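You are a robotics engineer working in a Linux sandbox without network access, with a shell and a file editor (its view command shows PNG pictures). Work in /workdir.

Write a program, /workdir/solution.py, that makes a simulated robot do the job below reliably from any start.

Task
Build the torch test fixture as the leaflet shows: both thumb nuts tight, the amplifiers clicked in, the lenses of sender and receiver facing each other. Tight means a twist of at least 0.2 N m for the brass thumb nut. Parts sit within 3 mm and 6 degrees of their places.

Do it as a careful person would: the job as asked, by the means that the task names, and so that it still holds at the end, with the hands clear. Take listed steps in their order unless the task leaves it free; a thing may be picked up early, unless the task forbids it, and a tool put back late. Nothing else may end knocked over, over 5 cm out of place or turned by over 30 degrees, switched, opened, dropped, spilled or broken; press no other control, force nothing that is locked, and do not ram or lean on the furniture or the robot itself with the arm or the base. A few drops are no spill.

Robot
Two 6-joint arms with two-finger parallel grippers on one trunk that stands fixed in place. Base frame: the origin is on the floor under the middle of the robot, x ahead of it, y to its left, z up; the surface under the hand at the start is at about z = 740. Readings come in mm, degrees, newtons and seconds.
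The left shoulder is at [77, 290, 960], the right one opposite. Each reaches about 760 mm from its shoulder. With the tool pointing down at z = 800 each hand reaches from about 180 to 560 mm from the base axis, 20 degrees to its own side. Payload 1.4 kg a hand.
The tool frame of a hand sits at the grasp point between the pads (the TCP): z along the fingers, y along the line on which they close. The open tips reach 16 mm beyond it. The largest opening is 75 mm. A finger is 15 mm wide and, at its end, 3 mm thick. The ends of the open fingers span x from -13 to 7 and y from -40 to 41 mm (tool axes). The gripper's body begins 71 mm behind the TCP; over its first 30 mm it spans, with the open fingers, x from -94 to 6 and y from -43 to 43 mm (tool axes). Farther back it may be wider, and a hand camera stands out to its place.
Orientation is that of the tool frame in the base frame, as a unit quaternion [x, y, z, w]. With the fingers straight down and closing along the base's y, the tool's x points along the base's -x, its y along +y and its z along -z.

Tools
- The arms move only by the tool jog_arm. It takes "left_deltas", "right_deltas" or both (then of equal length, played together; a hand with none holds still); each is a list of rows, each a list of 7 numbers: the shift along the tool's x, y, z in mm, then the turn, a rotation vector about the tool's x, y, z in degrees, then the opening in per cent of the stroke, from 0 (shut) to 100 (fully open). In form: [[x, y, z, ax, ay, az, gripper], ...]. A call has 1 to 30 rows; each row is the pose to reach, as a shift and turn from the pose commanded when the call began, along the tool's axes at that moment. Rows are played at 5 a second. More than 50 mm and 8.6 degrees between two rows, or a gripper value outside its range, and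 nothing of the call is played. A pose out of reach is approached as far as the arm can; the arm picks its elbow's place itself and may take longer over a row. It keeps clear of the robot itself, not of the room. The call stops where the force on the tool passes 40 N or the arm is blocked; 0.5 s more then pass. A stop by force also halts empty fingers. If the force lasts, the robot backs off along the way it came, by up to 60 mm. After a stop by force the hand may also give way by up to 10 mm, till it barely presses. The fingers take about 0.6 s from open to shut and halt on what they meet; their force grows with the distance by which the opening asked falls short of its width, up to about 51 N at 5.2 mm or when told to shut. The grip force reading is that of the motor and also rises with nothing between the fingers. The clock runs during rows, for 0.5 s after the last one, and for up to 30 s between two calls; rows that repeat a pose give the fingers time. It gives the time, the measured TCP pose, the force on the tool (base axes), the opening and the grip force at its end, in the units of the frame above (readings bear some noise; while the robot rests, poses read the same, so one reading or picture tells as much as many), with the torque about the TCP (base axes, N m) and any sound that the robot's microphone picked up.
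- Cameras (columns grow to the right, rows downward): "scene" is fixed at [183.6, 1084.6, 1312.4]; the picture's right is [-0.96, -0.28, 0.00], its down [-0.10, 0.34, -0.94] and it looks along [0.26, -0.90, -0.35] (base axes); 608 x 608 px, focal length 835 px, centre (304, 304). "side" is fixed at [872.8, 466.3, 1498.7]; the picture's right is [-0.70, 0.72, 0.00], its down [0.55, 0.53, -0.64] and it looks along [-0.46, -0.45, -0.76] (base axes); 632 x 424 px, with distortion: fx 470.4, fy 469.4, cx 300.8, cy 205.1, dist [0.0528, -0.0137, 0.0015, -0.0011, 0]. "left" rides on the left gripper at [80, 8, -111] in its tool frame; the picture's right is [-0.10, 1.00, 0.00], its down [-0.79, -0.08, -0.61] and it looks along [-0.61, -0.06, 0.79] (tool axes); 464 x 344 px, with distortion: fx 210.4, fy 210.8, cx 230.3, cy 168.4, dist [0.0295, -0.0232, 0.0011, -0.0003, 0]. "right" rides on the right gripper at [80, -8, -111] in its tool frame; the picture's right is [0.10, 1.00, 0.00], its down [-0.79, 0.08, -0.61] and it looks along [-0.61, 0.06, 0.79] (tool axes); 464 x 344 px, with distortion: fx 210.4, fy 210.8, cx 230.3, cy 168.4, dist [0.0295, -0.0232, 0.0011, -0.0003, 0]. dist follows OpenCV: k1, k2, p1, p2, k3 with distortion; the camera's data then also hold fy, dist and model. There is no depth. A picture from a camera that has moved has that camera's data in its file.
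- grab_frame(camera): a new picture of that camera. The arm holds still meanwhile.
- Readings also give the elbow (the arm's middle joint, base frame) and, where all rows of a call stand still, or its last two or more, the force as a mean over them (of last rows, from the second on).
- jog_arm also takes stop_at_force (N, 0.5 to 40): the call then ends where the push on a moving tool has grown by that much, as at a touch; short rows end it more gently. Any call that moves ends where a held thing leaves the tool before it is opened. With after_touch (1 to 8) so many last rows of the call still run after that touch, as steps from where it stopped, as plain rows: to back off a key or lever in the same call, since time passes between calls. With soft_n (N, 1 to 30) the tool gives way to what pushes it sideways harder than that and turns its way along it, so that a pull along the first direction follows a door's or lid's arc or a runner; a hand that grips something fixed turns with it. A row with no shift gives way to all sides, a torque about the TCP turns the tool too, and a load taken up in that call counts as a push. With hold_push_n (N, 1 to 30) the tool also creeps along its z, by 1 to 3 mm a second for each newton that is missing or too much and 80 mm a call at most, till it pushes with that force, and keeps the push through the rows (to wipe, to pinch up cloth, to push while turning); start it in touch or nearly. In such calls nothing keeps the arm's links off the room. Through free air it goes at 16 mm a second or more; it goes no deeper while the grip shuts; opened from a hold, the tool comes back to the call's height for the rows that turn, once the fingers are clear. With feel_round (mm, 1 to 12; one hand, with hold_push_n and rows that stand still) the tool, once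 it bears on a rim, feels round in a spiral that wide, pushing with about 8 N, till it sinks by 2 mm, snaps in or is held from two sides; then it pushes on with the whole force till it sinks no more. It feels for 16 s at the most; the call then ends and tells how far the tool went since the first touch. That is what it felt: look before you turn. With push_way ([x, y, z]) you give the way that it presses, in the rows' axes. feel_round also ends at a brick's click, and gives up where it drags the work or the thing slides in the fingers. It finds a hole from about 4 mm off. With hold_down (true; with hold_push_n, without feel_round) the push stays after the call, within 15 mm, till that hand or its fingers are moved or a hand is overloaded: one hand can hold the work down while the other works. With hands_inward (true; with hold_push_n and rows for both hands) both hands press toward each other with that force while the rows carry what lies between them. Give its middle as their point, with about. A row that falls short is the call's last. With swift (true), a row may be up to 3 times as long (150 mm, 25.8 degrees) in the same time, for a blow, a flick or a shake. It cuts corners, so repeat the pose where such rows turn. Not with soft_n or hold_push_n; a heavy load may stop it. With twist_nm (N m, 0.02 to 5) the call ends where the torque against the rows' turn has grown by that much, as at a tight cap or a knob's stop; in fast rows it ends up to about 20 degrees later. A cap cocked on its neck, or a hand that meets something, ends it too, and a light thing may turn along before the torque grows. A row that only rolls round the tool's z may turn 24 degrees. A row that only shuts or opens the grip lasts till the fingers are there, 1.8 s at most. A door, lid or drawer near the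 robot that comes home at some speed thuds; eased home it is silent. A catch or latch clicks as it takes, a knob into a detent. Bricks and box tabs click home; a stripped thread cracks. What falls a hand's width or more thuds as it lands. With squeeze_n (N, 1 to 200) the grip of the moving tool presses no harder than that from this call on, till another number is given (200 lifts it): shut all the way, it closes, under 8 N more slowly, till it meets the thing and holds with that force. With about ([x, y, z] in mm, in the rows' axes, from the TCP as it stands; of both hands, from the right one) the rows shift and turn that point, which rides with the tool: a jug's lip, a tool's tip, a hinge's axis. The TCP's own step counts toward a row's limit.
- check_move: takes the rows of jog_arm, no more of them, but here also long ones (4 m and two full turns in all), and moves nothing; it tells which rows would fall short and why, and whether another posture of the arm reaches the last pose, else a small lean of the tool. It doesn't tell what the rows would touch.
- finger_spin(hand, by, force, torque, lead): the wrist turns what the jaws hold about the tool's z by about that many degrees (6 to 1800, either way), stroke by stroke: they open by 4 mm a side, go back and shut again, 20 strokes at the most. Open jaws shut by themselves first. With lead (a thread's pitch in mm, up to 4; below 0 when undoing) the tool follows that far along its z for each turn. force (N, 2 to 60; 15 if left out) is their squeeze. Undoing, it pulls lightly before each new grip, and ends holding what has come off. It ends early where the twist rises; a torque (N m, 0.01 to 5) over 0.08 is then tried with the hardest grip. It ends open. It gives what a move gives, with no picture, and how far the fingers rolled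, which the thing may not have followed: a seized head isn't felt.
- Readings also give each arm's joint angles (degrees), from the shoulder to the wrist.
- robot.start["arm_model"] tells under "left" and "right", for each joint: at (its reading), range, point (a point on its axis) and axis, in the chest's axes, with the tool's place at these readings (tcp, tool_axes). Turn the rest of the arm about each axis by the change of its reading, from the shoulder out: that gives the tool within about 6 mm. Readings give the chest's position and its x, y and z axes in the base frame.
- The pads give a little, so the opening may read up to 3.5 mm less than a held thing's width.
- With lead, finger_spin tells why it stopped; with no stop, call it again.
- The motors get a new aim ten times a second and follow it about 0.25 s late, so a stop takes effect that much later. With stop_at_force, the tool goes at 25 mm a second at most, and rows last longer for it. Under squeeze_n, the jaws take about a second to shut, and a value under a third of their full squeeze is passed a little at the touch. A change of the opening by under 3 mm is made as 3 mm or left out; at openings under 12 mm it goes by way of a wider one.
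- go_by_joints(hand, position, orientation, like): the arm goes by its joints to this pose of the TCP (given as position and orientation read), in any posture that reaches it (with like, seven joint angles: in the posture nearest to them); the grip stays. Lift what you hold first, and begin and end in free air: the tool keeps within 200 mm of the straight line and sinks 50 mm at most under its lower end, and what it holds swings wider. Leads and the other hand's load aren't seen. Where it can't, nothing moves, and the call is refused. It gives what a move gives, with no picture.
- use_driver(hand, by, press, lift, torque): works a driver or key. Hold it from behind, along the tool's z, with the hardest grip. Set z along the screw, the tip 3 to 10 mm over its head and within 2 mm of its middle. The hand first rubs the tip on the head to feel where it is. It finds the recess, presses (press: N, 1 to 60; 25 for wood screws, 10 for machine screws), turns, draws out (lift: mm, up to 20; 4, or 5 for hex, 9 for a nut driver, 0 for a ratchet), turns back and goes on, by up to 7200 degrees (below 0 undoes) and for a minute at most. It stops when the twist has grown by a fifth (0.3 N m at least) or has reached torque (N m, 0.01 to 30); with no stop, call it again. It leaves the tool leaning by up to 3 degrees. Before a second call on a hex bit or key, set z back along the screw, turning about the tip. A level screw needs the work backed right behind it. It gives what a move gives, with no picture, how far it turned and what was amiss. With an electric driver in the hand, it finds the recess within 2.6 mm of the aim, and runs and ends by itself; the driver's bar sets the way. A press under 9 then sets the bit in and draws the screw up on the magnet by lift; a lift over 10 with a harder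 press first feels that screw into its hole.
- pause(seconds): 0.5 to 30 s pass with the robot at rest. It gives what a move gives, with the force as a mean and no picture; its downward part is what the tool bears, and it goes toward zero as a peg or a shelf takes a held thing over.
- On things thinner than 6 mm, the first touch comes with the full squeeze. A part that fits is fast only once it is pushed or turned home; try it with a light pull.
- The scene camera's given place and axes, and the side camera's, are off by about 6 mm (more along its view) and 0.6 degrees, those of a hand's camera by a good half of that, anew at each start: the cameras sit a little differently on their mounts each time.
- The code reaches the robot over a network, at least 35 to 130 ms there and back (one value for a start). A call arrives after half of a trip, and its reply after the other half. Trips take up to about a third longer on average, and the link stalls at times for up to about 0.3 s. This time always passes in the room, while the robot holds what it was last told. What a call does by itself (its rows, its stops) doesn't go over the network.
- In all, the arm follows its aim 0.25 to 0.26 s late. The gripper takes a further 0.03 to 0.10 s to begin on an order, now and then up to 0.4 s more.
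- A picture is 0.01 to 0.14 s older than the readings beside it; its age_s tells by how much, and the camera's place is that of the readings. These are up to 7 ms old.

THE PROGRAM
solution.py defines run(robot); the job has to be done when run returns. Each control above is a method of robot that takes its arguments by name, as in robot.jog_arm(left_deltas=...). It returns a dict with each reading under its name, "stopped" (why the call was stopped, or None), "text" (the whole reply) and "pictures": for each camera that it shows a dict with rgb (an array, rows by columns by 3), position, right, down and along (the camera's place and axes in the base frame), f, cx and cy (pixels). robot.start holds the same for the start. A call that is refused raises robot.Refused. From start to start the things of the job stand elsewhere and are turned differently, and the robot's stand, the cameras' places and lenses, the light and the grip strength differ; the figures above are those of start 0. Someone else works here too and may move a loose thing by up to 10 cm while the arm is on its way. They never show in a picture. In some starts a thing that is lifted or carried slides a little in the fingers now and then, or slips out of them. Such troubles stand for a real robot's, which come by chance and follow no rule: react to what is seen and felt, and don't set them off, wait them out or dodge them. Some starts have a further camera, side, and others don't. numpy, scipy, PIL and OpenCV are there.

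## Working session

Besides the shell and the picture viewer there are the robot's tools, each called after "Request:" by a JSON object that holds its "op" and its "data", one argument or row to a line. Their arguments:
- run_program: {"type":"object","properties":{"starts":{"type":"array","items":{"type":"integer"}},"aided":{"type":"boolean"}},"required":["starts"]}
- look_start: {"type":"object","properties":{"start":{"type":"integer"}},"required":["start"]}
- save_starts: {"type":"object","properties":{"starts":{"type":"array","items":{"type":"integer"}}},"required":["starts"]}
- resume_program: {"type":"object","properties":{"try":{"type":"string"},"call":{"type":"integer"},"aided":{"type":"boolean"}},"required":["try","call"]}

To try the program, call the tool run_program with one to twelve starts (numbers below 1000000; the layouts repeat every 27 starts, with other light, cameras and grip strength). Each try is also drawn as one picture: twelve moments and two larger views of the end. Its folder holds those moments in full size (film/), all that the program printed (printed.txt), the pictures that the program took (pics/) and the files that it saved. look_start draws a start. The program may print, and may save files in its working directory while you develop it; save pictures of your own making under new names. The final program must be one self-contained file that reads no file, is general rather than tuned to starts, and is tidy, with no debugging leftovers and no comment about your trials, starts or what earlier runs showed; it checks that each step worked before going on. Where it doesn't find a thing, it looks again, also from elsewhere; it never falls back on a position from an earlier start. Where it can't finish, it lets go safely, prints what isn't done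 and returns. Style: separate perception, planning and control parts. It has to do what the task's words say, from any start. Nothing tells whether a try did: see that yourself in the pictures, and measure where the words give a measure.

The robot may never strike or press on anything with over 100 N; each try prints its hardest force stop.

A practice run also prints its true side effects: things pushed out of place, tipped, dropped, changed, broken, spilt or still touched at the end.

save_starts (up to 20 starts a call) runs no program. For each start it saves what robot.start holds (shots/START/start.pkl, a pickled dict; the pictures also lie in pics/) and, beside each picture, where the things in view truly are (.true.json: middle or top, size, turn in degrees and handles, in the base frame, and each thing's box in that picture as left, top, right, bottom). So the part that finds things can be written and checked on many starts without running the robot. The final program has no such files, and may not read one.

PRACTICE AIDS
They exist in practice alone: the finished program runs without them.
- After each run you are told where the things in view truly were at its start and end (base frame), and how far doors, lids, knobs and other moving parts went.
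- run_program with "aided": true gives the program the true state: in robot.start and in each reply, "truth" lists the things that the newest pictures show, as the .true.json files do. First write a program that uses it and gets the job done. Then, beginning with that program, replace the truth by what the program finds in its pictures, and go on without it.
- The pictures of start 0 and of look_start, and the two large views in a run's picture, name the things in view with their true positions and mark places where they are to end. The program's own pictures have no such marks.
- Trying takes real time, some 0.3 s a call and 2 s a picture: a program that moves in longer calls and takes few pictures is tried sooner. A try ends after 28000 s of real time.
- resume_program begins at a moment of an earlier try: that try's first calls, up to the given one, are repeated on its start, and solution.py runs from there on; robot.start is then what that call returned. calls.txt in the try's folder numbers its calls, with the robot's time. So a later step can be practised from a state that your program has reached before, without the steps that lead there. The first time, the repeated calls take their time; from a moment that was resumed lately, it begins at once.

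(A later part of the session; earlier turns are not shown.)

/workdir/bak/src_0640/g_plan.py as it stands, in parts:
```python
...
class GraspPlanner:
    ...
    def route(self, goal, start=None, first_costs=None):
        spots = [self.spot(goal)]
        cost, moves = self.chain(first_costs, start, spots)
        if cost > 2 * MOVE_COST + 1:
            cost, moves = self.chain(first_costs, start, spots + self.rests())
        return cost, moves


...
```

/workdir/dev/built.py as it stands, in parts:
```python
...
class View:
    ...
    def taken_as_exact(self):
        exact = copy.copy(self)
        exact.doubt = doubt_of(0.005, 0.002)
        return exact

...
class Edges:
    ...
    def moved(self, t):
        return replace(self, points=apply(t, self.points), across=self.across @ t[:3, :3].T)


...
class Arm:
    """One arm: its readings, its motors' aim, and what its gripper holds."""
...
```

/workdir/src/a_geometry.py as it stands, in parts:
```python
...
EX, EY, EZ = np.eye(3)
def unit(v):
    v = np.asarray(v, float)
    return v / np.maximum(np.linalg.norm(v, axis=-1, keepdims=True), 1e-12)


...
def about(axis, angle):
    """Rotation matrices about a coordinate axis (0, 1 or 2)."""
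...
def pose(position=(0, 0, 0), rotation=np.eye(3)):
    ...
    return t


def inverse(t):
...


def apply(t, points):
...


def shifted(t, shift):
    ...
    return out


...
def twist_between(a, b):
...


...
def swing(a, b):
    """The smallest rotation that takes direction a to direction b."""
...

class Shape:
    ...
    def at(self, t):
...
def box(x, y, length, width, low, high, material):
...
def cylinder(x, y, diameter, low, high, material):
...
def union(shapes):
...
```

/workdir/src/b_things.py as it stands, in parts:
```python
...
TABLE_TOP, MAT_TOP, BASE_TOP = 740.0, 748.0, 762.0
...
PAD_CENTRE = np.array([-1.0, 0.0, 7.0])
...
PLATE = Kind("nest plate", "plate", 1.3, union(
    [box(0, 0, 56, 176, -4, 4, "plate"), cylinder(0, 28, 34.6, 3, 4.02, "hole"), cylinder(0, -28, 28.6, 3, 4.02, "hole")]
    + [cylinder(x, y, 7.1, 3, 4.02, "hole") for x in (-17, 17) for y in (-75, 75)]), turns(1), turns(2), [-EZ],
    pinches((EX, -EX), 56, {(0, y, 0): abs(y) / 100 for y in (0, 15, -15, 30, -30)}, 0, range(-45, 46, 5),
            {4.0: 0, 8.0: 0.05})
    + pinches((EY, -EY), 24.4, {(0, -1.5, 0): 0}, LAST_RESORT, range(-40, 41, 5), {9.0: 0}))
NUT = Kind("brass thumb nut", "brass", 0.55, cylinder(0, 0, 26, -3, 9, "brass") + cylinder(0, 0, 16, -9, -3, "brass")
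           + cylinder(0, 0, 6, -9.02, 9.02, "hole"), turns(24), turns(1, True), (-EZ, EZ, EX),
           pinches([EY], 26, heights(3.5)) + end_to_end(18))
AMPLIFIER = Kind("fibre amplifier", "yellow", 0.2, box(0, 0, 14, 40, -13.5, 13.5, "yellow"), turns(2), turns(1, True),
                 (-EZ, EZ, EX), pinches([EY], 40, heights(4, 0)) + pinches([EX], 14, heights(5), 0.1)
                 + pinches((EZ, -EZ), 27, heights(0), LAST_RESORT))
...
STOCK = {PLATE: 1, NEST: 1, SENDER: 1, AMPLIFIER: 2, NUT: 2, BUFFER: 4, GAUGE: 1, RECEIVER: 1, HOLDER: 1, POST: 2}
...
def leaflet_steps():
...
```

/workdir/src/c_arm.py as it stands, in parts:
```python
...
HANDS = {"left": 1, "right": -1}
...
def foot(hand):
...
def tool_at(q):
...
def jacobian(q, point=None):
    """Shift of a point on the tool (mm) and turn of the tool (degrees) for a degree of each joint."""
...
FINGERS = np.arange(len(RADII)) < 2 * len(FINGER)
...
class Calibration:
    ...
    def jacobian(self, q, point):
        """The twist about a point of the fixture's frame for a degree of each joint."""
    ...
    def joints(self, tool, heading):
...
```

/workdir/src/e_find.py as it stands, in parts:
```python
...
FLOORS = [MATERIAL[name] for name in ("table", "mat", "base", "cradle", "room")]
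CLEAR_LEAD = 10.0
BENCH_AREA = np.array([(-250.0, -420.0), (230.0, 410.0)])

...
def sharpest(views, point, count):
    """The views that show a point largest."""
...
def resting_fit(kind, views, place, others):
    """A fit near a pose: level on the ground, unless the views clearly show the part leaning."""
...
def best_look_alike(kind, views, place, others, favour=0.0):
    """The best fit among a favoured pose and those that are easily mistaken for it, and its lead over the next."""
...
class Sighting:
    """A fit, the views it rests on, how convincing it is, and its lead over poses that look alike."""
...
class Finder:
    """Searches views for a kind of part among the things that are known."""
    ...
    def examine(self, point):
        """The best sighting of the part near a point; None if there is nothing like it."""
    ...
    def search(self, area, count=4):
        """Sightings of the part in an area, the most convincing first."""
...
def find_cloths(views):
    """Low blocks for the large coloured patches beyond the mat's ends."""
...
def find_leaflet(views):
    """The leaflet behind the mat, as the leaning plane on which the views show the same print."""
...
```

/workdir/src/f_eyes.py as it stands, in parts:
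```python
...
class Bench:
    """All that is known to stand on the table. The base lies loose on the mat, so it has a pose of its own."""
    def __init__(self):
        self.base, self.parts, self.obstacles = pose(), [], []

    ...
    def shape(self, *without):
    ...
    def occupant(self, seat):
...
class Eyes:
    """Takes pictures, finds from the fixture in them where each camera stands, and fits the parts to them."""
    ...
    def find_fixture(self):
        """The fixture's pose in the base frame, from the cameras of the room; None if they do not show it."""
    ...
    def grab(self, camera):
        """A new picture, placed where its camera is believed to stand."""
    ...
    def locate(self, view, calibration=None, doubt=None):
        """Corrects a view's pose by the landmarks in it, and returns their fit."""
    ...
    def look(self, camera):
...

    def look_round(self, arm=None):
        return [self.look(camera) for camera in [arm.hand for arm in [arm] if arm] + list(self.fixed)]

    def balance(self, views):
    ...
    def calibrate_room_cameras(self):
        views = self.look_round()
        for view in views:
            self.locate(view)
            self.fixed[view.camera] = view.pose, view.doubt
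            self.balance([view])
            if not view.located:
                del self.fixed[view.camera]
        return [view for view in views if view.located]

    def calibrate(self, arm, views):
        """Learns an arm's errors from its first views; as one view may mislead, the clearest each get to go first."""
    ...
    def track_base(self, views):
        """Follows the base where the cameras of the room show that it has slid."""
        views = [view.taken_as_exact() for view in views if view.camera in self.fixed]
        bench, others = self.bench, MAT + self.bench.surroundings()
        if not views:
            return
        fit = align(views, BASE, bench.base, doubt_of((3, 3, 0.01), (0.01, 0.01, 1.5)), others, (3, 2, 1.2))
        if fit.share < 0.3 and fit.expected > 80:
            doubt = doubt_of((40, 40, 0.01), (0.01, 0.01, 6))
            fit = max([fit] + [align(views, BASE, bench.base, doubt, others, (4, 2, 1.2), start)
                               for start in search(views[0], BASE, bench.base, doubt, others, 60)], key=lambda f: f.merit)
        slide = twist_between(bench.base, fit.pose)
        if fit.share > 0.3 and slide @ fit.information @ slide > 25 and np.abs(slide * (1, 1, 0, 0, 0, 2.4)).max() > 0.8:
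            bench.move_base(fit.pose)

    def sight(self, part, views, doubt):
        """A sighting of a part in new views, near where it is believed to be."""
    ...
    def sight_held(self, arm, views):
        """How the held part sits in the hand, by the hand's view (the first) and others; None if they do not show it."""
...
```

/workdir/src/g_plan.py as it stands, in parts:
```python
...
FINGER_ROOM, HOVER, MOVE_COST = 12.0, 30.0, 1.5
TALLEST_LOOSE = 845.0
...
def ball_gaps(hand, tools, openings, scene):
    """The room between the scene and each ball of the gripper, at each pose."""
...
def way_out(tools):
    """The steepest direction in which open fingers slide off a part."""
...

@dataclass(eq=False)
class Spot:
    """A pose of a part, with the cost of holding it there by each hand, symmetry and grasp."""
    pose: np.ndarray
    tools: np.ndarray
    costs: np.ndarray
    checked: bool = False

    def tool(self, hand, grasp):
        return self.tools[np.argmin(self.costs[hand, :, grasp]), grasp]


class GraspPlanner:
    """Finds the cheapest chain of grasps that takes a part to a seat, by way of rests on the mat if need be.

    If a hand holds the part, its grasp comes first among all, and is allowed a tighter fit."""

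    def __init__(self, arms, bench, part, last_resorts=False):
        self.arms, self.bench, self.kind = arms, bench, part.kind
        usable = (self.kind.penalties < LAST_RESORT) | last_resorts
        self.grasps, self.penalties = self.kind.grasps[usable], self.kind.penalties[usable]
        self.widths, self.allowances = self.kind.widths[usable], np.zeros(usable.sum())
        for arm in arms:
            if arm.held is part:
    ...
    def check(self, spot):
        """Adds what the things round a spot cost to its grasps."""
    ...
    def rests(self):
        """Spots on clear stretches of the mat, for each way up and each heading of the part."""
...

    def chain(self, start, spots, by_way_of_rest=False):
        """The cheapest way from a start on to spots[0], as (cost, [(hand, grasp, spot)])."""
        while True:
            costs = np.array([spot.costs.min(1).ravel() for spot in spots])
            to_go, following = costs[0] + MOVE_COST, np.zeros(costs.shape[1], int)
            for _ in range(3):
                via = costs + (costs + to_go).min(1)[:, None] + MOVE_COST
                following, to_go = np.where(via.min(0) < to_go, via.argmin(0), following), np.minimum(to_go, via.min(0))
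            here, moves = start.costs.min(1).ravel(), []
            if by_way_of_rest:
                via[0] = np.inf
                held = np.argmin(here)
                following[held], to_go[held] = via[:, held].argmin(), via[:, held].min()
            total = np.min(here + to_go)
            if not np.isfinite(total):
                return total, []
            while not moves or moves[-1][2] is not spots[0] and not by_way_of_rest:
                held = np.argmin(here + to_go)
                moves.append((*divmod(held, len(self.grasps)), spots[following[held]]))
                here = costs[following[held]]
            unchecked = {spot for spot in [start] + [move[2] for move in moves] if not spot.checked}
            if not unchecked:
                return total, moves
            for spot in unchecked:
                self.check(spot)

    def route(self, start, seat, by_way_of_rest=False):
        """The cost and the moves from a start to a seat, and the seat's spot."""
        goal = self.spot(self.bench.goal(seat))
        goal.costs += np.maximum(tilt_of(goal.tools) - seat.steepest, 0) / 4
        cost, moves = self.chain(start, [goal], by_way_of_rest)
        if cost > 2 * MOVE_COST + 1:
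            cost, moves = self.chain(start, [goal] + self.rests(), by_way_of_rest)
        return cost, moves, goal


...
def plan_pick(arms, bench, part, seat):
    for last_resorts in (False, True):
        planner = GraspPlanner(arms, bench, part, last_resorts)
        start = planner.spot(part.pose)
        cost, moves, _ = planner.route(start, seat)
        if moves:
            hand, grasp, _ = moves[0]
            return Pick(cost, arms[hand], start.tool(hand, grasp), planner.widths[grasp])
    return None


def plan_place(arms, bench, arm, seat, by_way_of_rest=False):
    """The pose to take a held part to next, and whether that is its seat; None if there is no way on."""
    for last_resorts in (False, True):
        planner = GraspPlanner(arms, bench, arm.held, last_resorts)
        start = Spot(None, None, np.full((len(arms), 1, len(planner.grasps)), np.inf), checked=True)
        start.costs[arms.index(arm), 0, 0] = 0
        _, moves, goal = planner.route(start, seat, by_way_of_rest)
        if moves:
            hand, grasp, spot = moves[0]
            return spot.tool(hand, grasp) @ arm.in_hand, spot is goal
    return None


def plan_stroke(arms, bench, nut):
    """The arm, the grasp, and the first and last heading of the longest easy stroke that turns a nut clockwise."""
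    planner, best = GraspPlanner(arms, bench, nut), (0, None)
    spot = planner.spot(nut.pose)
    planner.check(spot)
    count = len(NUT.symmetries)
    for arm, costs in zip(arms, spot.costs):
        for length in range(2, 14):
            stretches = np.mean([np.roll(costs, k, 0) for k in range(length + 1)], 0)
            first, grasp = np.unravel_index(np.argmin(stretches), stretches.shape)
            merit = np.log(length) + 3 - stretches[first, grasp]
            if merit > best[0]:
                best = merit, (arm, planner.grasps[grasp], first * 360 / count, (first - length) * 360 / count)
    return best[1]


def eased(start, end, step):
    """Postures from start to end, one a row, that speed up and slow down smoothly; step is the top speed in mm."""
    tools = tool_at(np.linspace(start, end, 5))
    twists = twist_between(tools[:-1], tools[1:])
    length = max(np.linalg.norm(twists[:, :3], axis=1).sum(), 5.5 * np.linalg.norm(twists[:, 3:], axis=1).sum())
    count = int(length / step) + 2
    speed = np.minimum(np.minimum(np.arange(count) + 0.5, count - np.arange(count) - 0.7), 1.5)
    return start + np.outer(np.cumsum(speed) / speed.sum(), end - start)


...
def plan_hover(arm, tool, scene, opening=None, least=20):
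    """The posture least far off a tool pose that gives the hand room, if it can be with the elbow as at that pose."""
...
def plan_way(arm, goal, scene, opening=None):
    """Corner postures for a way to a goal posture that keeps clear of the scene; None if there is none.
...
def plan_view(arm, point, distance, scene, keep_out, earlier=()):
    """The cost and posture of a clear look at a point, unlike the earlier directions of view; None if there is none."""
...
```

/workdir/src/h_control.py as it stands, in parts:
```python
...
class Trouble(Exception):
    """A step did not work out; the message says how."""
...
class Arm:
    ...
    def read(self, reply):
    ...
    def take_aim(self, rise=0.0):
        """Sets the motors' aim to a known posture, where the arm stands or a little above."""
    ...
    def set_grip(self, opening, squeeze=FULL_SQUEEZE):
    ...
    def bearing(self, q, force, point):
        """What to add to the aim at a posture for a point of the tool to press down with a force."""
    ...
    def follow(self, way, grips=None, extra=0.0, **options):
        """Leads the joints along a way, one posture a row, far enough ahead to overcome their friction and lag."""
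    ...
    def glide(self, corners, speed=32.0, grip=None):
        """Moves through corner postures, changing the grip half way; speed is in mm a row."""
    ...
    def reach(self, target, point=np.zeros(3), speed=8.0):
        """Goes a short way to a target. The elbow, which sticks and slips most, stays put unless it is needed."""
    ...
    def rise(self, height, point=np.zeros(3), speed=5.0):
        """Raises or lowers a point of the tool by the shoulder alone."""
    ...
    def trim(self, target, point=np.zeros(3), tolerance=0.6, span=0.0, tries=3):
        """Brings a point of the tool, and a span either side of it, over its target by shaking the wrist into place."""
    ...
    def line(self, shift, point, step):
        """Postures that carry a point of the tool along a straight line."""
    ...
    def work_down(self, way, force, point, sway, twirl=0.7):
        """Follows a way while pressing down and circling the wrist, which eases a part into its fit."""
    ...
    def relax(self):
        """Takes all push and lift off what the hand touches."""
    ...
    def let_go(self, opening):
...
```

```bash
cd /workdir && python3 - <<'EOF'
import re
def sub(f,a,b,n=1):
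    s=open(f).read(); assert s.count(a)>=1,(f,a); open(f,'w').write(s.replace(a,b,n))
g='src/g_plan.py'
sub(g,'def chain(self, start, spots, by_way_of_rest=False):','def chain(self, start, spots):')
sub(g,'''            if by_way_of_rest:
                via[0] = np.inf
                held = np.argmin(here)
                following[held], to_go[held] = via[:, held].argmin(), via[:, held].min()
''','')
sub(g,' and not by_way_of_rest:',':')
sub(g,'def route(self, start, seat, by_way_of_rest=False):','def route(self, start, seat):')
sub(g,'[goal], by_way_of_rest)','[goal])')
sub(g,'self.rests(), by_way_of_rest)','self.rests())')
sub(g,'def plan_place(arms, bench, arm, seat, by_way_of_rest=False):','def plan_place(arms, bench, arm, seat):')
sub(g,'planner.route(start, seat, by_way_of_rest)','planner.route(start, seat)')
sub(g,'''def plan_stroke(''','''def plan_rest(bench, arm):
    """A pose on the mat in which the held part can be left; None if there is none."""
    planner = GraspPlanner([arm], bench, arm.held)
    for spot in sorted(planner.rests(), key=lambda spot: spot.costs[0, :, 0].min())[:20]:
        planner.check(spot)
        if np.isfinite(spot.costs[0, :, 0].min()):
            return spot.tool(0, 0) @ arm.in_hand
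    return None


def plan_stroke(''')
e='src/f_eyes.py'
sub(e,re.search(r'@dataclass\(eq=False\)\nclass Part:.*?return self.pose\[:3, 3\]\n',open(e).read(),re.S).group(0),'''@dataclass(eq=False)
class Part:
    """One part: where it was last seen and how surely, the views that show it there, and its seat once it is in."""
    kind: Kind
    pose: np.ndarray = None
    views: list = field(default_factory=list)
    belief: float = 0.0
    lead: float = 0.0
    lost: bool = True
    seat: Seat = None
    fastened: bool = False

    @property
    def position(self):
        return self.pose[:3, 3]

    def accept(self, sighting):
        self.pose, self.views, self.lost = sighting.fit.pose, sighting.views, False
        self.belief, self.lead = sighting.belief, sighting.lead

    def lose(self):
        self.views, self.lead, self.lost, self.seat, self.fastened = [], 0.0, True, None, False
''')
sub(e,'self.base, self.parts, self.obstacles = pose(), [], []','''self.base, self.obstacles = pose(), []
        self.parts = [Part(kind) for kind, count in STOCK.items() for _ in range(count)]''')
sub(e,'''    def look_round(self, arm=None):
        return [self.look(camera) for camera in [arm.hand for arm in [arm] if arm] + list(self.fixed)]
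''','''    def look_round(self, arm):
        """Views from a hand and from the cameras of the room, with the base's place brought up to date."""
        views = [self.look(camera) for camera in self.fixed]
        self.track_base(views)
        return [self.look(arm.hand)] + views
''')
sub(e,'''        views = self.look_round()
        for view in views:
            self.locate(view)''','''        views = [self.grab(camera) for camera in self.fixed]
        for view in views:
            self.locate(view)''')
sub(e,'views = [view.taken_as_exact() for view in views if view.camera in self.fixed]','views = [view.taken_as_exact() for view in views]')
sub(e,re.search(r'    def sight\(self, part, views, doubt\):.*?belief, lead\)\n',open(e).read(),re.S).group(0),'''    def sight(self, part, views):
        """A sighting of a part in new views, near where it was; its earlier views count too if it has not moved."""
        kind, others = part.kind, self.bench.shape(part)
        views = sharpest(views, part.position, len(views))
        if not views:
            return None
        finder = Finder(views, others, kind)
        fit = resting_fit(kind, views, part.pose, others)
        belief = finder.belief(views, fit)
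        other = finder.examine(apply(part.pose, kind.patch)) if belief < SURE_BELIEF else None
        if other and other.belief > belief + 0.2:
            return other
        views = views + (sharpest(part.views, part.position, 4) if np.linalg.norm(fit.pose[:3, 3] - part.position) < 4 else [])
        fit, lead = best_look_alike(kind, views, fit.pose, others, min(part.lead, CLEAR_LEAD / 2))
        return Sighting(fit, views, max(belief, finder.belief(finder.views, fit)), lead)
''')
sub('src/e_find.py','CLEAR_LEAD = 10.0\n','CLEAR_LEAD, SURE_BELIEF, LEAST_BELIEF = 10.0, 1.02, 0.62\n')
EOF
cat > src/i_hands.py <<'EOF'
# ----------------------------------------------------------------------------
# Control: getting about over the bench and looking for things
# ----------------------------------------------------------------------------
PARKED = np.array([15.0, -35, 100, 80, 0, 0])
SURVEY = ((-40, 60), (-190, 60), (-190, 200), (-120, 330), (40, 330), (110, 200), (110, 60), (-60, 200))
UNSEEN = box(0, 0, 700, 1100, TABLE_TOP, TALLEST_LOOSE, "room")
LEAFLET_ZONE = box(270, 0, 300, 600, TABLE_TOP, 1000, "room")


class Workplace:
    """The bench, the arms and the eyes together. One arm works at a time, while the other is folded away."""

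    def __init__(self, robot):
        self.bench, self.arms = Bench(), [Arm(robot, hand) for hand in HANDS]
        self.arms[0].partner, self.arms[1].partner = self.arms[::-1]
        self.eyes, self.keep_out = Eyes(robot, self.bench, self.arms), [UNSEEN, LEAFLET_ZONE]

    def scene(self, arm):
        """All that an arm has to keep clear of."""
        folded = apply(arm.partner.calibration.stand, tool_at(self.parked(arm.partner))[:3, 3])
        return union([self.bench.shape(arm.held), cylinder(*folded[:2], 220, folded[2] - 30, 1400, "room")] + self.keep_out)

    @staticmethod
    def parked(arm):
        return PARKED * (HANDS[arm.hand], 1, 1, 1, 1, 1)

    def is_parked(self, arm):
        return np.abs(arm.q - self.parked(arm)).max() < 8

    def park(self, arm):
        if not self.is_parked(arm):
            self.travel(arm, self.parked(arm))

    def travel(self, arm, posture, opening=None):
        self.park(arm.partner)
        corners = plan_way(arm, posture, self.scene(arm), opening)
        if corners is None:
            raise Trouble("there is no clear way")
        arm.glide(corners, 26 if arm.held else 34, opening)

    def withdraw(self, arm):
        """Lifts a hand clear of what is round it."""
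        arm.glide([plan_hover(arm, arm.tool, self.scene(arm))], 10)

    def face(self, point, distance, earlier=(), arms=None):
        """Brings a hand's camera to a new view of a point, and returns that arm; None if no view can be had."""
        unseen = [UNSEEN] * any(part.lost and part.kind.radius > 30 for part in self.bench.parts)
        sights, plans = [unit(point - view.eye) for view in earlier if view.camera in HANDS], []
        for arm in arms or self.arms:
            cost, posture = plan_view(arm, point, distance, self.bench.shape(*self.bench.parts),
                                      union([self.scene(arm)] + unseen), sights)
            plans.append((cost + 0.7 * self.is_parked(arm), arm, posture))
        _, arm, posture = min(plans, key=lambda plan: plan[0])
        if posture is None:
            return None
        self.travel(arm, posture, FULL_OPENING)
        return arm

    def survey(self, arm, take, earlier=()):
        """Views of an arm's half of the bench."""
        views = []
        for x, y in SURVEY:
            point = np.array([x, y * HANDS[arm.hand], MAT_TOP + 15])
            if self.face(point, 255, views[-2:] + sharpest(earlier, point, 2), [arm]):
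                views.append(take(arm.hand))
        return views

    def set_up(self):
        """Finds the fixture, learns the errors of arms and cameras, and takes stock of all on the bench."""
        for arm in self.arms:
            arm.glide([self.parked(arm)], 40, FULL_OPENING)
        fixture = self.eyes.find_fixture() if True else None
        if fixture is None:
            raise Trouble("the fixture's base is not in sight")
        for arm in self.arms:
            arm.calibration.first_stand = inverse(fixture) @ pose(foot(arm.hand))
        self.bench.obstacles.append(box(65, 0, 200, 880, 700, 855, "room").at(inverse(fixture)))
        views = self.eyes.calibrate_room_cameras()
        for arm in self.arms:
            own = self.survey(arm, self.eyes.grab)
            if not self.eyes.calibrate(arm, own):
                own += self.survey(arm, self.eyes.grab, own)
                if not self.eyes.calibrate(arm, own):
                    raise Trouble(f"the {arm.hand} hand's camera does not make out the fixture")
            views += own
        self.bench.obstacles += [find_leaflet(views)] + find_cloths(views)
        self.keep_out = []
        for part in self.bench.parts:
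            sightings = Finder(views, self.bench.shape(), part.kind).search(BENCH_AREA)
            if sightings and sightings[0].belief > LEAST_BELIEF:
                part.accept(sightings[0])
        for part in self.bench.parts:
            if part.lost or part.belief < SURE_BELIEF and not self.confirm(part):
                self.find(part, views)

    def study(self, part, count):
        """Takes close views of a part from new sides, until it is sure how it lies; False if it is not there."""
        views, sighting = [], None
        for _ in range(count):
            arm = self.face(part.position, 150, views + sharpest(part.views, part.position, 1))
            views += [self.eyes.look(arm.hand)] if arm else []
            sighting = self.eyes.sight(part, views)
            if sighting and sighting.belief > SURE_BELIEF and sighting.lead > CLEAR_LEAD:
                break
        if sighting and sighting.belief > LEAST_BELIEF:
            part.accept(sighting)
        return bool(sighting) and sighting.belief > LEAST_BELIEF

    def confirm(self, part):
        """Whether a closer look bears out a doubtful sighting."""
        if not self.study(part, 3) or part.belief < FAIR_BELIEF:
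            part.lose()
        return not part.lost

    def find(self, part, views=()):
        """Looks for a lost part round where it was last, then all over the bench; False if it is nowhere."""
        def among(views, area):
            for sighting in Finder(views, self.bench.shape(), part.kind).search(area, 5)[:3]:
                if sighting.belief > LEAST_BELIEF - 0.1:
                    part.accept(sighting)
                    if self.confirm(part):
                        return True
            return False

        if views and among(views, BENCH_AREA):
            return True
        if part.pose is not None and not views:
            middle, near = np.r_[part.position[:2], MAT_TOP], []
            for _ in range(3):
                arm = self.face(middle, 260, near)
                near += [self.eyes.look(arm.hand)] if arm else []
            near += [self.eyes.look(camera) for camera in self.eyes.fixed]
            if among(near, middle[:2] + np.array([[-135], [135]])):
                return True
        views = [view for arm in self.arms for view in self.survey(arm, self.eyes.look, views)]
        self.park(self.arms[1])
        return among(views + [self.eyes.look(camera) for camera in self.eyes.fixed], BENCH_AREA + [[-30], [30]])
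EOF
sed -i 's/ if True else None//' src/i_hands.py
sed -i 's/CLEAR_LEAD, SURE_BELIEF, LEAST_BELIEF = 10.0, 1.02, 0.62/CLEAR_LEAD, SURE_BELIEF, FAIR_BELIEF, LEAST_BELIEF = 10.0, 1.02, 0.82, 0.62/' src/e_find.py
git mv 2>/dev/null; rm src/i_job.py; mv src/i_hands.py src/i_workplace.py
cat > src/j_skills.py <<'EOF'
# ----------------------------------------------------------------------------
# Control: picking, placing, fitting and fastening
# ----------------------------------------------------------------------------
PECKS = ([(0.0, 0.0)] * 2 + [1.7 * about(2, angle)[:2, 0] for angle in (0, 180, 90, 270)]
         + [3.0 * about(2, angle)[:2, 0] for angle in (45, 225, 135, 315)])
THREAD_LENGTH, THREAD_PITCH, NUT_SQUEEZE, NUT_TWIST = 6.0, 1.0, 40, 0.28


def is_near(kind, a, b, shift, angle):
    offset, turned = kind.offset(a, b)
    return np.linalg.norm(offset) < shift and turned < angle


def pinched(tool, planned, place):
    """How a part sits in the hand once the pads have centred and squared it; planned is the tool pose aimed at."""
    aimed, in_hand = inverse(tool) @ planned @ pose(PAD_CENTRE), inverse(tool) @ place
    return pose(aimed[:3, 3] * (1, 0, 1), swing(aimed[:3, 1], EY)) @ pose(-aimed[:3, 3]) @ in_hand


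class Hands:
    """The things that a hand does to a part. Each checks its outcome and raises Trouble if that is amiss."""

    def __init__(self, workplace):
        self.place, self.bench, self.eyes, self.arms = workplace, workplace.bench, workplace.eyes, workplace.arms

    def hover_over(self, part, seat):
        """Brings a hand over a part, ready for the grasp that suits the part as it is seen from there."""
        for _ in range(4):
            if part.lead < CLEAR_LEAD:
                self.place.study(part, 3)
            pick, planned = plan_pick(self.arms, self.bench, part, seat), part.pose
            if pick is None:
                raise Trouble(f"no hand can get hold of the {part.kind.name}")
            arm, opening = pick.arm, min(pick.width + FINGER_ROOM, FULL_OPENING)
            self.place.travel(arm, plan_hover(arm, pick.tool, self.place.scene(arm), opening), opening)
            views = self.eyes.look_round(arm)
            sighting = self.eyes.sight(part, [views[0].taken_as_exact()] + views[1:])
            if sighting and sighting.belief > FAIR_BELIEF:
                part.accept(sighting)
                part.lead = max(part.lead, CLEAR_LEAD * (len(part.views) > 5))
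                if is_near(part.kind, planned, part.pose, 5, 9):
                    tools = part.pose @ part.kind.symmetries @ inverse(planned) @ pick.tool
                    return replace(pick, tool=min(tools, key=lambda t: np.linalg.norm(twist_between(t, pick.tool))))
            elif not self.place.confirm(part):
                raise Trouble(f"the {part.kind.name} is not where it was")
        raise Trouble(f"the {part.kind.name} looks different each time")

    @staticmethod
    def close_in(arm, tool):
        """Takes the open fingers from above a tool pose down to it."""
        out = way_out(tool)
        height = (arm.tool[2, 3] - tool[2, 3]) / out[2]
        if height > 36:
            arm.reach(shifted(tool, 28 * out), PAD_CENTRE, 12)
        arm.trim(shifted(tool, (arm.tool[2, 3] - tool[2, 3]) / out[2] * out), PAD_CENTRE, tolerance=2.0, tries=2)
        for _ in range(3):
            arm.reach(tool, PAD_CENTRE)
            error = arm.error(tool, PAD_CENTRE)[:3] @ tool[:3, :3]
            if np.all(np.abs(error) < (2.0, 3.0, 1.8)):
                break
        arm.relax()

    def pick(self, part, seat):
        """Takes up a part, and returns the arm that holds it."""
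        pick = self.hover_over(part, seat)
        arm = pick.arm
        self.close_in(arm, pick.tool)
        tool = arm.tool
        arm.set_grip(0)
        part.views, part.seat, part.fastened = [], None, False
        if not pick.width - 4 < arm.opening < pick.width + 2.5:
            part.lead = 0
            raise Trouble(f"the fingers did not close on the {part.kind.name} as they should")
        arm.held, arm.in_hand, arm.load = part, pinched(tool, pick.tool, part.pose), part.kind.weight
        self.place.withdraw(arm)
        self.check_hold(arm, [self.eyes.look(arm.hand)])
        return arm

    def check_hold(self, arm, views):
        if arm.opening < 5:
            raise Trouble(f"the {arm.held.kind.name} has slipped out of the hand")
        in_hand = self.eyes.sight_held(arm, views)
        if in_hand is not None:
            arm.in_hand, arm.held.pose = in_hand, arm.tool @ in_hand

    def carry(self, arm, home, height):
        """Takes the held part to above a pose and looks; False if it has shifted so far that it needs a new plan."""
        in_hand, base = arm.in_hand, self.bench.base
        tool = shifted(home, height * EZ) @ inverse(in_hand)
        self.place.travel(arm, plan_hover(arm, tool, self.place.scene(arm), least=12))
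        self.check_hold(arm, self.eyes.look_round(arm))
        return is_near(arm.held.kind, in_hand, arm.in_hand, 4, 6) and is_near(PLATE, base, self.bench.base, 4, 2)

    def deliver(self, arm, seat):
        """Takes the held part to its seat, or to a rest on the mat from which it can be taken up better."""
        for _ in range(4):
            plan, goal = plan_place(self.arms, self.bench, arm, seat), self.bench.goal(seat)
            if plan is None:
                break
            home, is_seat = plan
            if self.carry(arm, home, seat.travel if is_seat else 0):
                return self.fit(arm, seat, inverse(goal) @ home) if is_seat else self.set_down(arm, home)
        self.put_aside(arm)

    def put_aside(self, arm):
        home = plan_rest(self.bench, arm)
        if home is None:
            raise Trouble(f"there is no room to put the {arm.held.kind.name} down")
        self.carry(arm, home, 0)
        self.set_down(arm, home)

    def set_down(self, arm, home):
        part, point = arm.held, arm.in_hand[:3, 3]
        tool = home @ inverse(arm.in_hand)
        arm.reach(shifted(tool, 5 * EZ), point)
        for _ in range(3):
            arm.rise(arm.error(tool, point)[2] - 1.5, point, 2)
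            if arm.error(tool, point)[2] > -0.8:
                break
        self.release(arm, pose(np.r_[part.position[:2], home[2, 3]], home[:3, :3]))
        sighting = self.eyes.sight(part, self.eyes.look_round(arm))
        if sighting and sighting.belief > FAIR_BELIEF:
            part.accept(sighting)
        elif not self.place.confirm(part):
            raise Trouble(f"the {part.kind.name} did not stay where it was put down")

    def release(self, arm, place):
        """Opens the fingers as far as there is room, leaving the part at a pose, and withdraws."""
        part, openings = arm.held, np.minimum(arm.opening + np.array([14.0, 11, 8.5, 6.5]), FULL_OPENING)
        gaps = ball_gaps(arm.hand, np.array([arm.tool] * 4), openings, self.bench.shape(part))[:, FINGERS].min(1)
        arm.let_go(openings[np.argmax(gaps > min(gaps.max() - 0.5, 1.5))])
        part.pose = place
        self.place.withdraw(arm)

    def fit(self, arm, seat, symmetry):
        """Works the held part into its seat, lets go, and checks that it sits there."""
        part = arm.held
        for count, offset in enumerate(PECKS):
            if count and count % 2 == 0:
                self.place.withdraw(arm)
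                self.check_hold(arm, self.eyes.look_round(arm))
            home = self.bench.goal(seat) @ symmetry
            mouth = apply(arm.in_hand @ inverse(home), home[:3, 3] + part.kind.bottom * EZ)
            entry = shifted(home @ inverse(arm.in_hand), (*offset, seat.travel))
            if self.peck(arm, entry, mouth) and self.sink(arm, seat, entry, mouth):
                self.release(arm, home)
                return self.check_seat(part, seat, self.eyes.look_round(arm))
            arm.relax()
            arm.glide(arm.line((arm.error(entry, mouth)[2] + 5) * EZ, mouth, 99)[-1:], 6)
        part.lead = 0
        self.place.withdraw(arm)
        self.put_aside(arm)
        raise Trouble(f"the {part.kind.name} does not go in")

    @staticmethod
    def peck(arm, entry, mouth):
        """Sets a part's mouth on its seat's and rubs it round there; whether it has sunk in."""
        slope = arm.calibration.jacobian(arm.q, apply(entry, mouth))[:3, 1]
        slope /= slope[2]
        for _ in range(3):
            arm.reach(shifted(entry, 5 * slope), mouth, 6)
            error = arm.error(shifted(entry, 5 * slope), mouth)
            if abs(error[2]) < 2.2 and np.linalg.norm(error[:2]) < 5:
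                break
        arm.trim(shifted(entry, -arm.error(entry, mouth)[2] * slope), mouth, span=75 * (arm.held.kind is PLATE))
        arm.rise(arm.error(entry, mouth)[2] - 2, mouth, 2)
        arm.work_down(np.tile(arm.q, (12, 1)), 2.5, mouth, np.linspace(1.5, 3.5, 12))
        return arm.error(entry, mouth)[2] > 2.2

    @staticmethod
    def sink(arm, seat, entry, mouth):
        """Eases a part that has entered its seat down to the bottom; whether it has got far enough to be let go."""
        travel = seat.travel - THREAD_LENGTH * (seat.kind is NUT)
        for force in (3, 4, 6, 8):
            depth = arm.error(entry, mouth)[2]
            way = arm.line(-max(travel - depth, 0.5) * EZ, mouth, 2.5)
            arm.work_down(np.r_[way, np.tile(way[-1], (5, 1))], force, mouth, 1.8)
            gained, depth = arm.error(entry, mouth)[2] - depth, arm.error(entry, mouth)[2]
            if depth > travel - 1.5 or gained < 0.5 and force > 3:
                break
        if depth < min(travel - 2.5, max(0.5 * travel, 6)):
            return False
        if seat.kind is AMPLIFIER:
            arm.heard = ""
            for force in (9, 13, 17, 21, 25, 29):
                arm.work_down(np.tile(arm.q, (6, 1)), force, mouth, 1.0)
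                arm.held.fastened = "snap" in arm.heard or "click" in arm.heard
                if arm.held.fastened:
                    break
            return arm.held.fastened
        return True

    def check_seat(self, part, seat, views):
        """Gives a part its seat if it is seen there, from a second side if need be."""
        def is_seated():
            shift, angle = part.kind.offset(self.bench.goal(seat), part.pose)
            height = THREAD_LENGTH * (part.kind is NUT and not part.fastened)
            return np.linalg.norm(shift[:2]) < 2.6 and -3 < shift[2] < height + 2.8 and angle < 5.5

        sighting, expected = self.eyes.sight(part, views), part.pose
        if sighting and sighting.belief > LEAST_BELIEF:
            part.accept(sighting)
        if not (sighting and sighting.belief > LEAST_BELIEF and is_seated()):
            part.pose = expected
            if not self.place.study(part, 3):
                part.lose()
            if part.lost or not is_seated():
                part.seat, part.fastened = None, False
                raise Trouble(f"the {part.kind.name} does not sit in its place")
        part.seat = seat

    def tighten(self, nut):
        """Runs a nut down its stud in strokes, until it resists with the twist asked for."""
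        seat, turned = nut.seat, 0.0
        while not nut.fastened:
            if turned > 360 * (THREAD_LENGTH / THREAD_PITCH + 4):
                raise Trouble("the thumb nut does not come tight")
            goal = self.bench.goal(seat)
            nut.pose = shifted(goal, np.clip(nut.position[2] - goal[2, 3], 0, THREAD_LENGTH) * EZ)
            stroke = plan_stroke(self.arms, self.bench, nut)
            if stroke is None:
                raise Trouble("no hand can turn the thumb nut")
            arm, grasp, first, last = stroke
            opening = NUT.widths[0] + FINGER_ROOM
            start = nut.pose @ pose(rotation=about(2, first)) @ grasp
            self.place.travel(arm, plan_hover(arm, start, self.place.scene(arm), opening), opening)
            self.eyes.look_round(arm)
            self.close_in(arm, shifted(start, (self.bench.goal(seat) - goal)[:3, 3]))
            for _ in range(int(np.ceil(900 / (first - last)))):
                turned += self.stroke(arm, nut, grasp, first, last)
                if nut.fastened:
                    break
            self.place.withdraw(arm)
            self.check_seat(nut, seat, self.eyes.look_round(arm))

    def stroke(self, arm, nut, grasp, first, last):
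        """Grips a nut, turns it, and goes back with open fingers unless it is tight; returns the angle turned."""
        def circling(tool, centre, angles):
            return arm.calibration.joints(pose(centre, about(2, angles)) @ shifted(tool, -centre), 0)

        opening, goal = arm.grip, self.bench.goal(nut.seat)
        arm.set_grip(0, NUT_SQUEEZE)
        if not NUT.widths[0] - 4 < arm.opening < NUT.widths[0] + 2.5:
            raise Trouble("the fingers did not close on the thumb nut as they should")
        start, angles = arm.tool, eased_angles(last - first)
        try:
            arm.follow(circling(start, nut.position, angles), extra=arm.bearing(arm.q, 0.8, PAD_CENTRE), twist_nm=NUT_TWIST)
        except Stopped as stop:
            nut.fastened = "twist" in str(stop) or "torque" in str(stop)
            if not nut.fastened:
                raise
        turned = np.sum(-twist_between(start, arm.tool)[5] % 360 if first - last > 170 else -twist_between(start, arm.tool)[5])
        nut.pose = shifted(goal, max(nut.position[2] - goal[2, 3] - THREAD_PITCH * turned / 360, 0) * EZ)
        arm.let_go(opening)
        if not nut.fastened:
            tool = nut.pose @ pose(rotation=about(2, first)) @ grasp
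            arm.follow(circling(tool, nut.position, last - first - angles))
            error = arm.error(tool, PAD_CENTRE)[:3]
            if np.linalg.norm(error) > 3:
                arm.reach(tool, PAD_CENTRE)
        return turned
EOF
python3 - <<'EOF'
def sub(f,a,b,n=1):
    s=open(f).read(); assert s.count(a)>=1,(f,a); open(f,'w').write(s.replace(a,b,n))
g='/workdir/src/g_plan.py'
sub(g,'''def eased(start, end, step):''','''def easing(steps):
    """Shares of a way, one a row, that speed up and slow down smoothly and take about so many rows at top speed."""
    count = int(steps) + 2
    speed = np.minimum(np.minimum(np.arange(count) + 0.5, count - np.arange(count) - 0.7), 1.5)
    return np.cumsum(speed) / speed.sum()


def eased(start, end, step):''')
sub(g,'''    count = int(length / step) + 2
    speed = np.minimum(np.minimum(np.arange(count) + 0.5, count - np.arange(count) - 0.7), 1.5)
    return start + np.outer(np.cumsum(speed) / speed.sum(), end - start)''','''    return start + np.outer(easing(length / step), end - start)''')
sub(g,'"""Postures from start to end, one a row, that speed up and slow down smoothly; step is the top speed in mm."""','"""Postures from start to end, one a row; step is the top speed in mm."""')
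s='/workdir/src/j_skills.py'
sub(s,'eased_angles(last - first)','(last - first) * easing((first - last) / 7)')
sub(s,"turned = np.sum(-twist_between(start, arm.tool)[5] % 360 if first - last > 170 else -twist_between(start, arm.tool)[5])","turned = (30 - twist_between(start, arm.tool)[5]) % 360 - 30")
EOF
cat > src/k_job.py <<'EOF'
# ----------------------------------------------------------------------------
# The job: the leaflet's steps in their order
# ----------------------------------------------------------------------------
ATTEMPTS = 12


class Job:
    def __init__(self, robot):
        self.place, self.seats = Workplace(robot), leaflet_steps()
        self.bench, self.arms, self.hands = self.place.bench, self.place.arms, Hands(self.place)

    def is_done(self, seat):
        part = self.bench.occupant(seat)
        return bool(part) and (part.fastened or seat.kind not in (NUT, AMPLIFIER))

    def choose(self, seat):
        """The loose part that is easiest to get to a seat."""
        def cost(part):
            pick = plan_pick(self.arms, self.bench, part, seat)
            in_the_way = np.linalg.norm((part.position - self.bench.goal(seat)[:3, 3])[:2]) < 25
            return (pick.cost if pick else 50) - 100 * in_the_way

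        loose = [part for part in self.bench.parts if part.kind is seat.kind and not part.seat]
        found = [part for part in loose if not part.lost or self.place.find(part)]
        if not found:
            raise Trouble(f"the {seat.kind.name} is nowhere to be seen")
        return found[0] if len(found) == 1 else min(found, key=cost)

    def work_on(self, seat):
        """Does the next thing that a seat needs."""
        part = self.bench.occupant(seat)
        if part and seat.kind is NUT:
            return self.hands.tighten(part)
        arm = next((arm for arm in self.arms if arm.held), None) or self.hands.pick(self.choose(seat), seat)
        self.hands.deliver(arm, seat)

    def recover(self):
        """Gets the hands clear after trouble, and notes a part that has left the hand."""
        for arm in self.arms:
            if self.place.is_parked(arm):
                continue
            part = arm.held
            if part and arm.opening < 5:
                part.lose()
            if not part or part.lost:
                arm.let_go(min(max(arm.opening + FINGER_ROOM, 30), FULL_OPENING) if arm.grip == 0 else arm.grip)
            if arm.aim is None:
                arm.take_aim(20)
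            self.place.withdraw(arm)

    def build(self):
        attempts, troubled = dict.fromkeys(self.seats, 0), False
        while not all(map(self.is_done, self.seats)):
            seat = next(seat for seat in self.seats if not self.is_done(seat))
            attempts[seat] += 1
            if attempts[seat] > ATTEMPTS:
                raise Trouble(f"the {seat.kind.name} could not be fitted")
            try:
                if troubled:
                    self.recover()
                troubled = False
                self.work_on(seat)
            except Trouble as trouble:
                print("Trying again:", trouble)
                troubled = True

    def finish(self):
        """Leaves nothing in the hands and the hands clear."""
        self.recover()
        for arm in self.arms:
            if arm.held:
                self.hands.put_aside(arm)
        for arm in sorted(self.arms, key=self.place.is_parked):
            self.place.park(arm)


def run(robot):
    job = Job(robot)
    try:
        job.place.set_up()
        job.build()
    except Trouble as trouble:
        print("Stopping:", trouble)
    try:
        job.finish()
    except Trouble as trouble:
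        print("Could not clear away:", trouble)
    missing = [seat.kind.name for seat in job.seats if not job.is_done(seat)]
    print("Not done: " + ", ".join(missing) if missing else "The fixture is built.")
EOF
```

```text
(no output)
```

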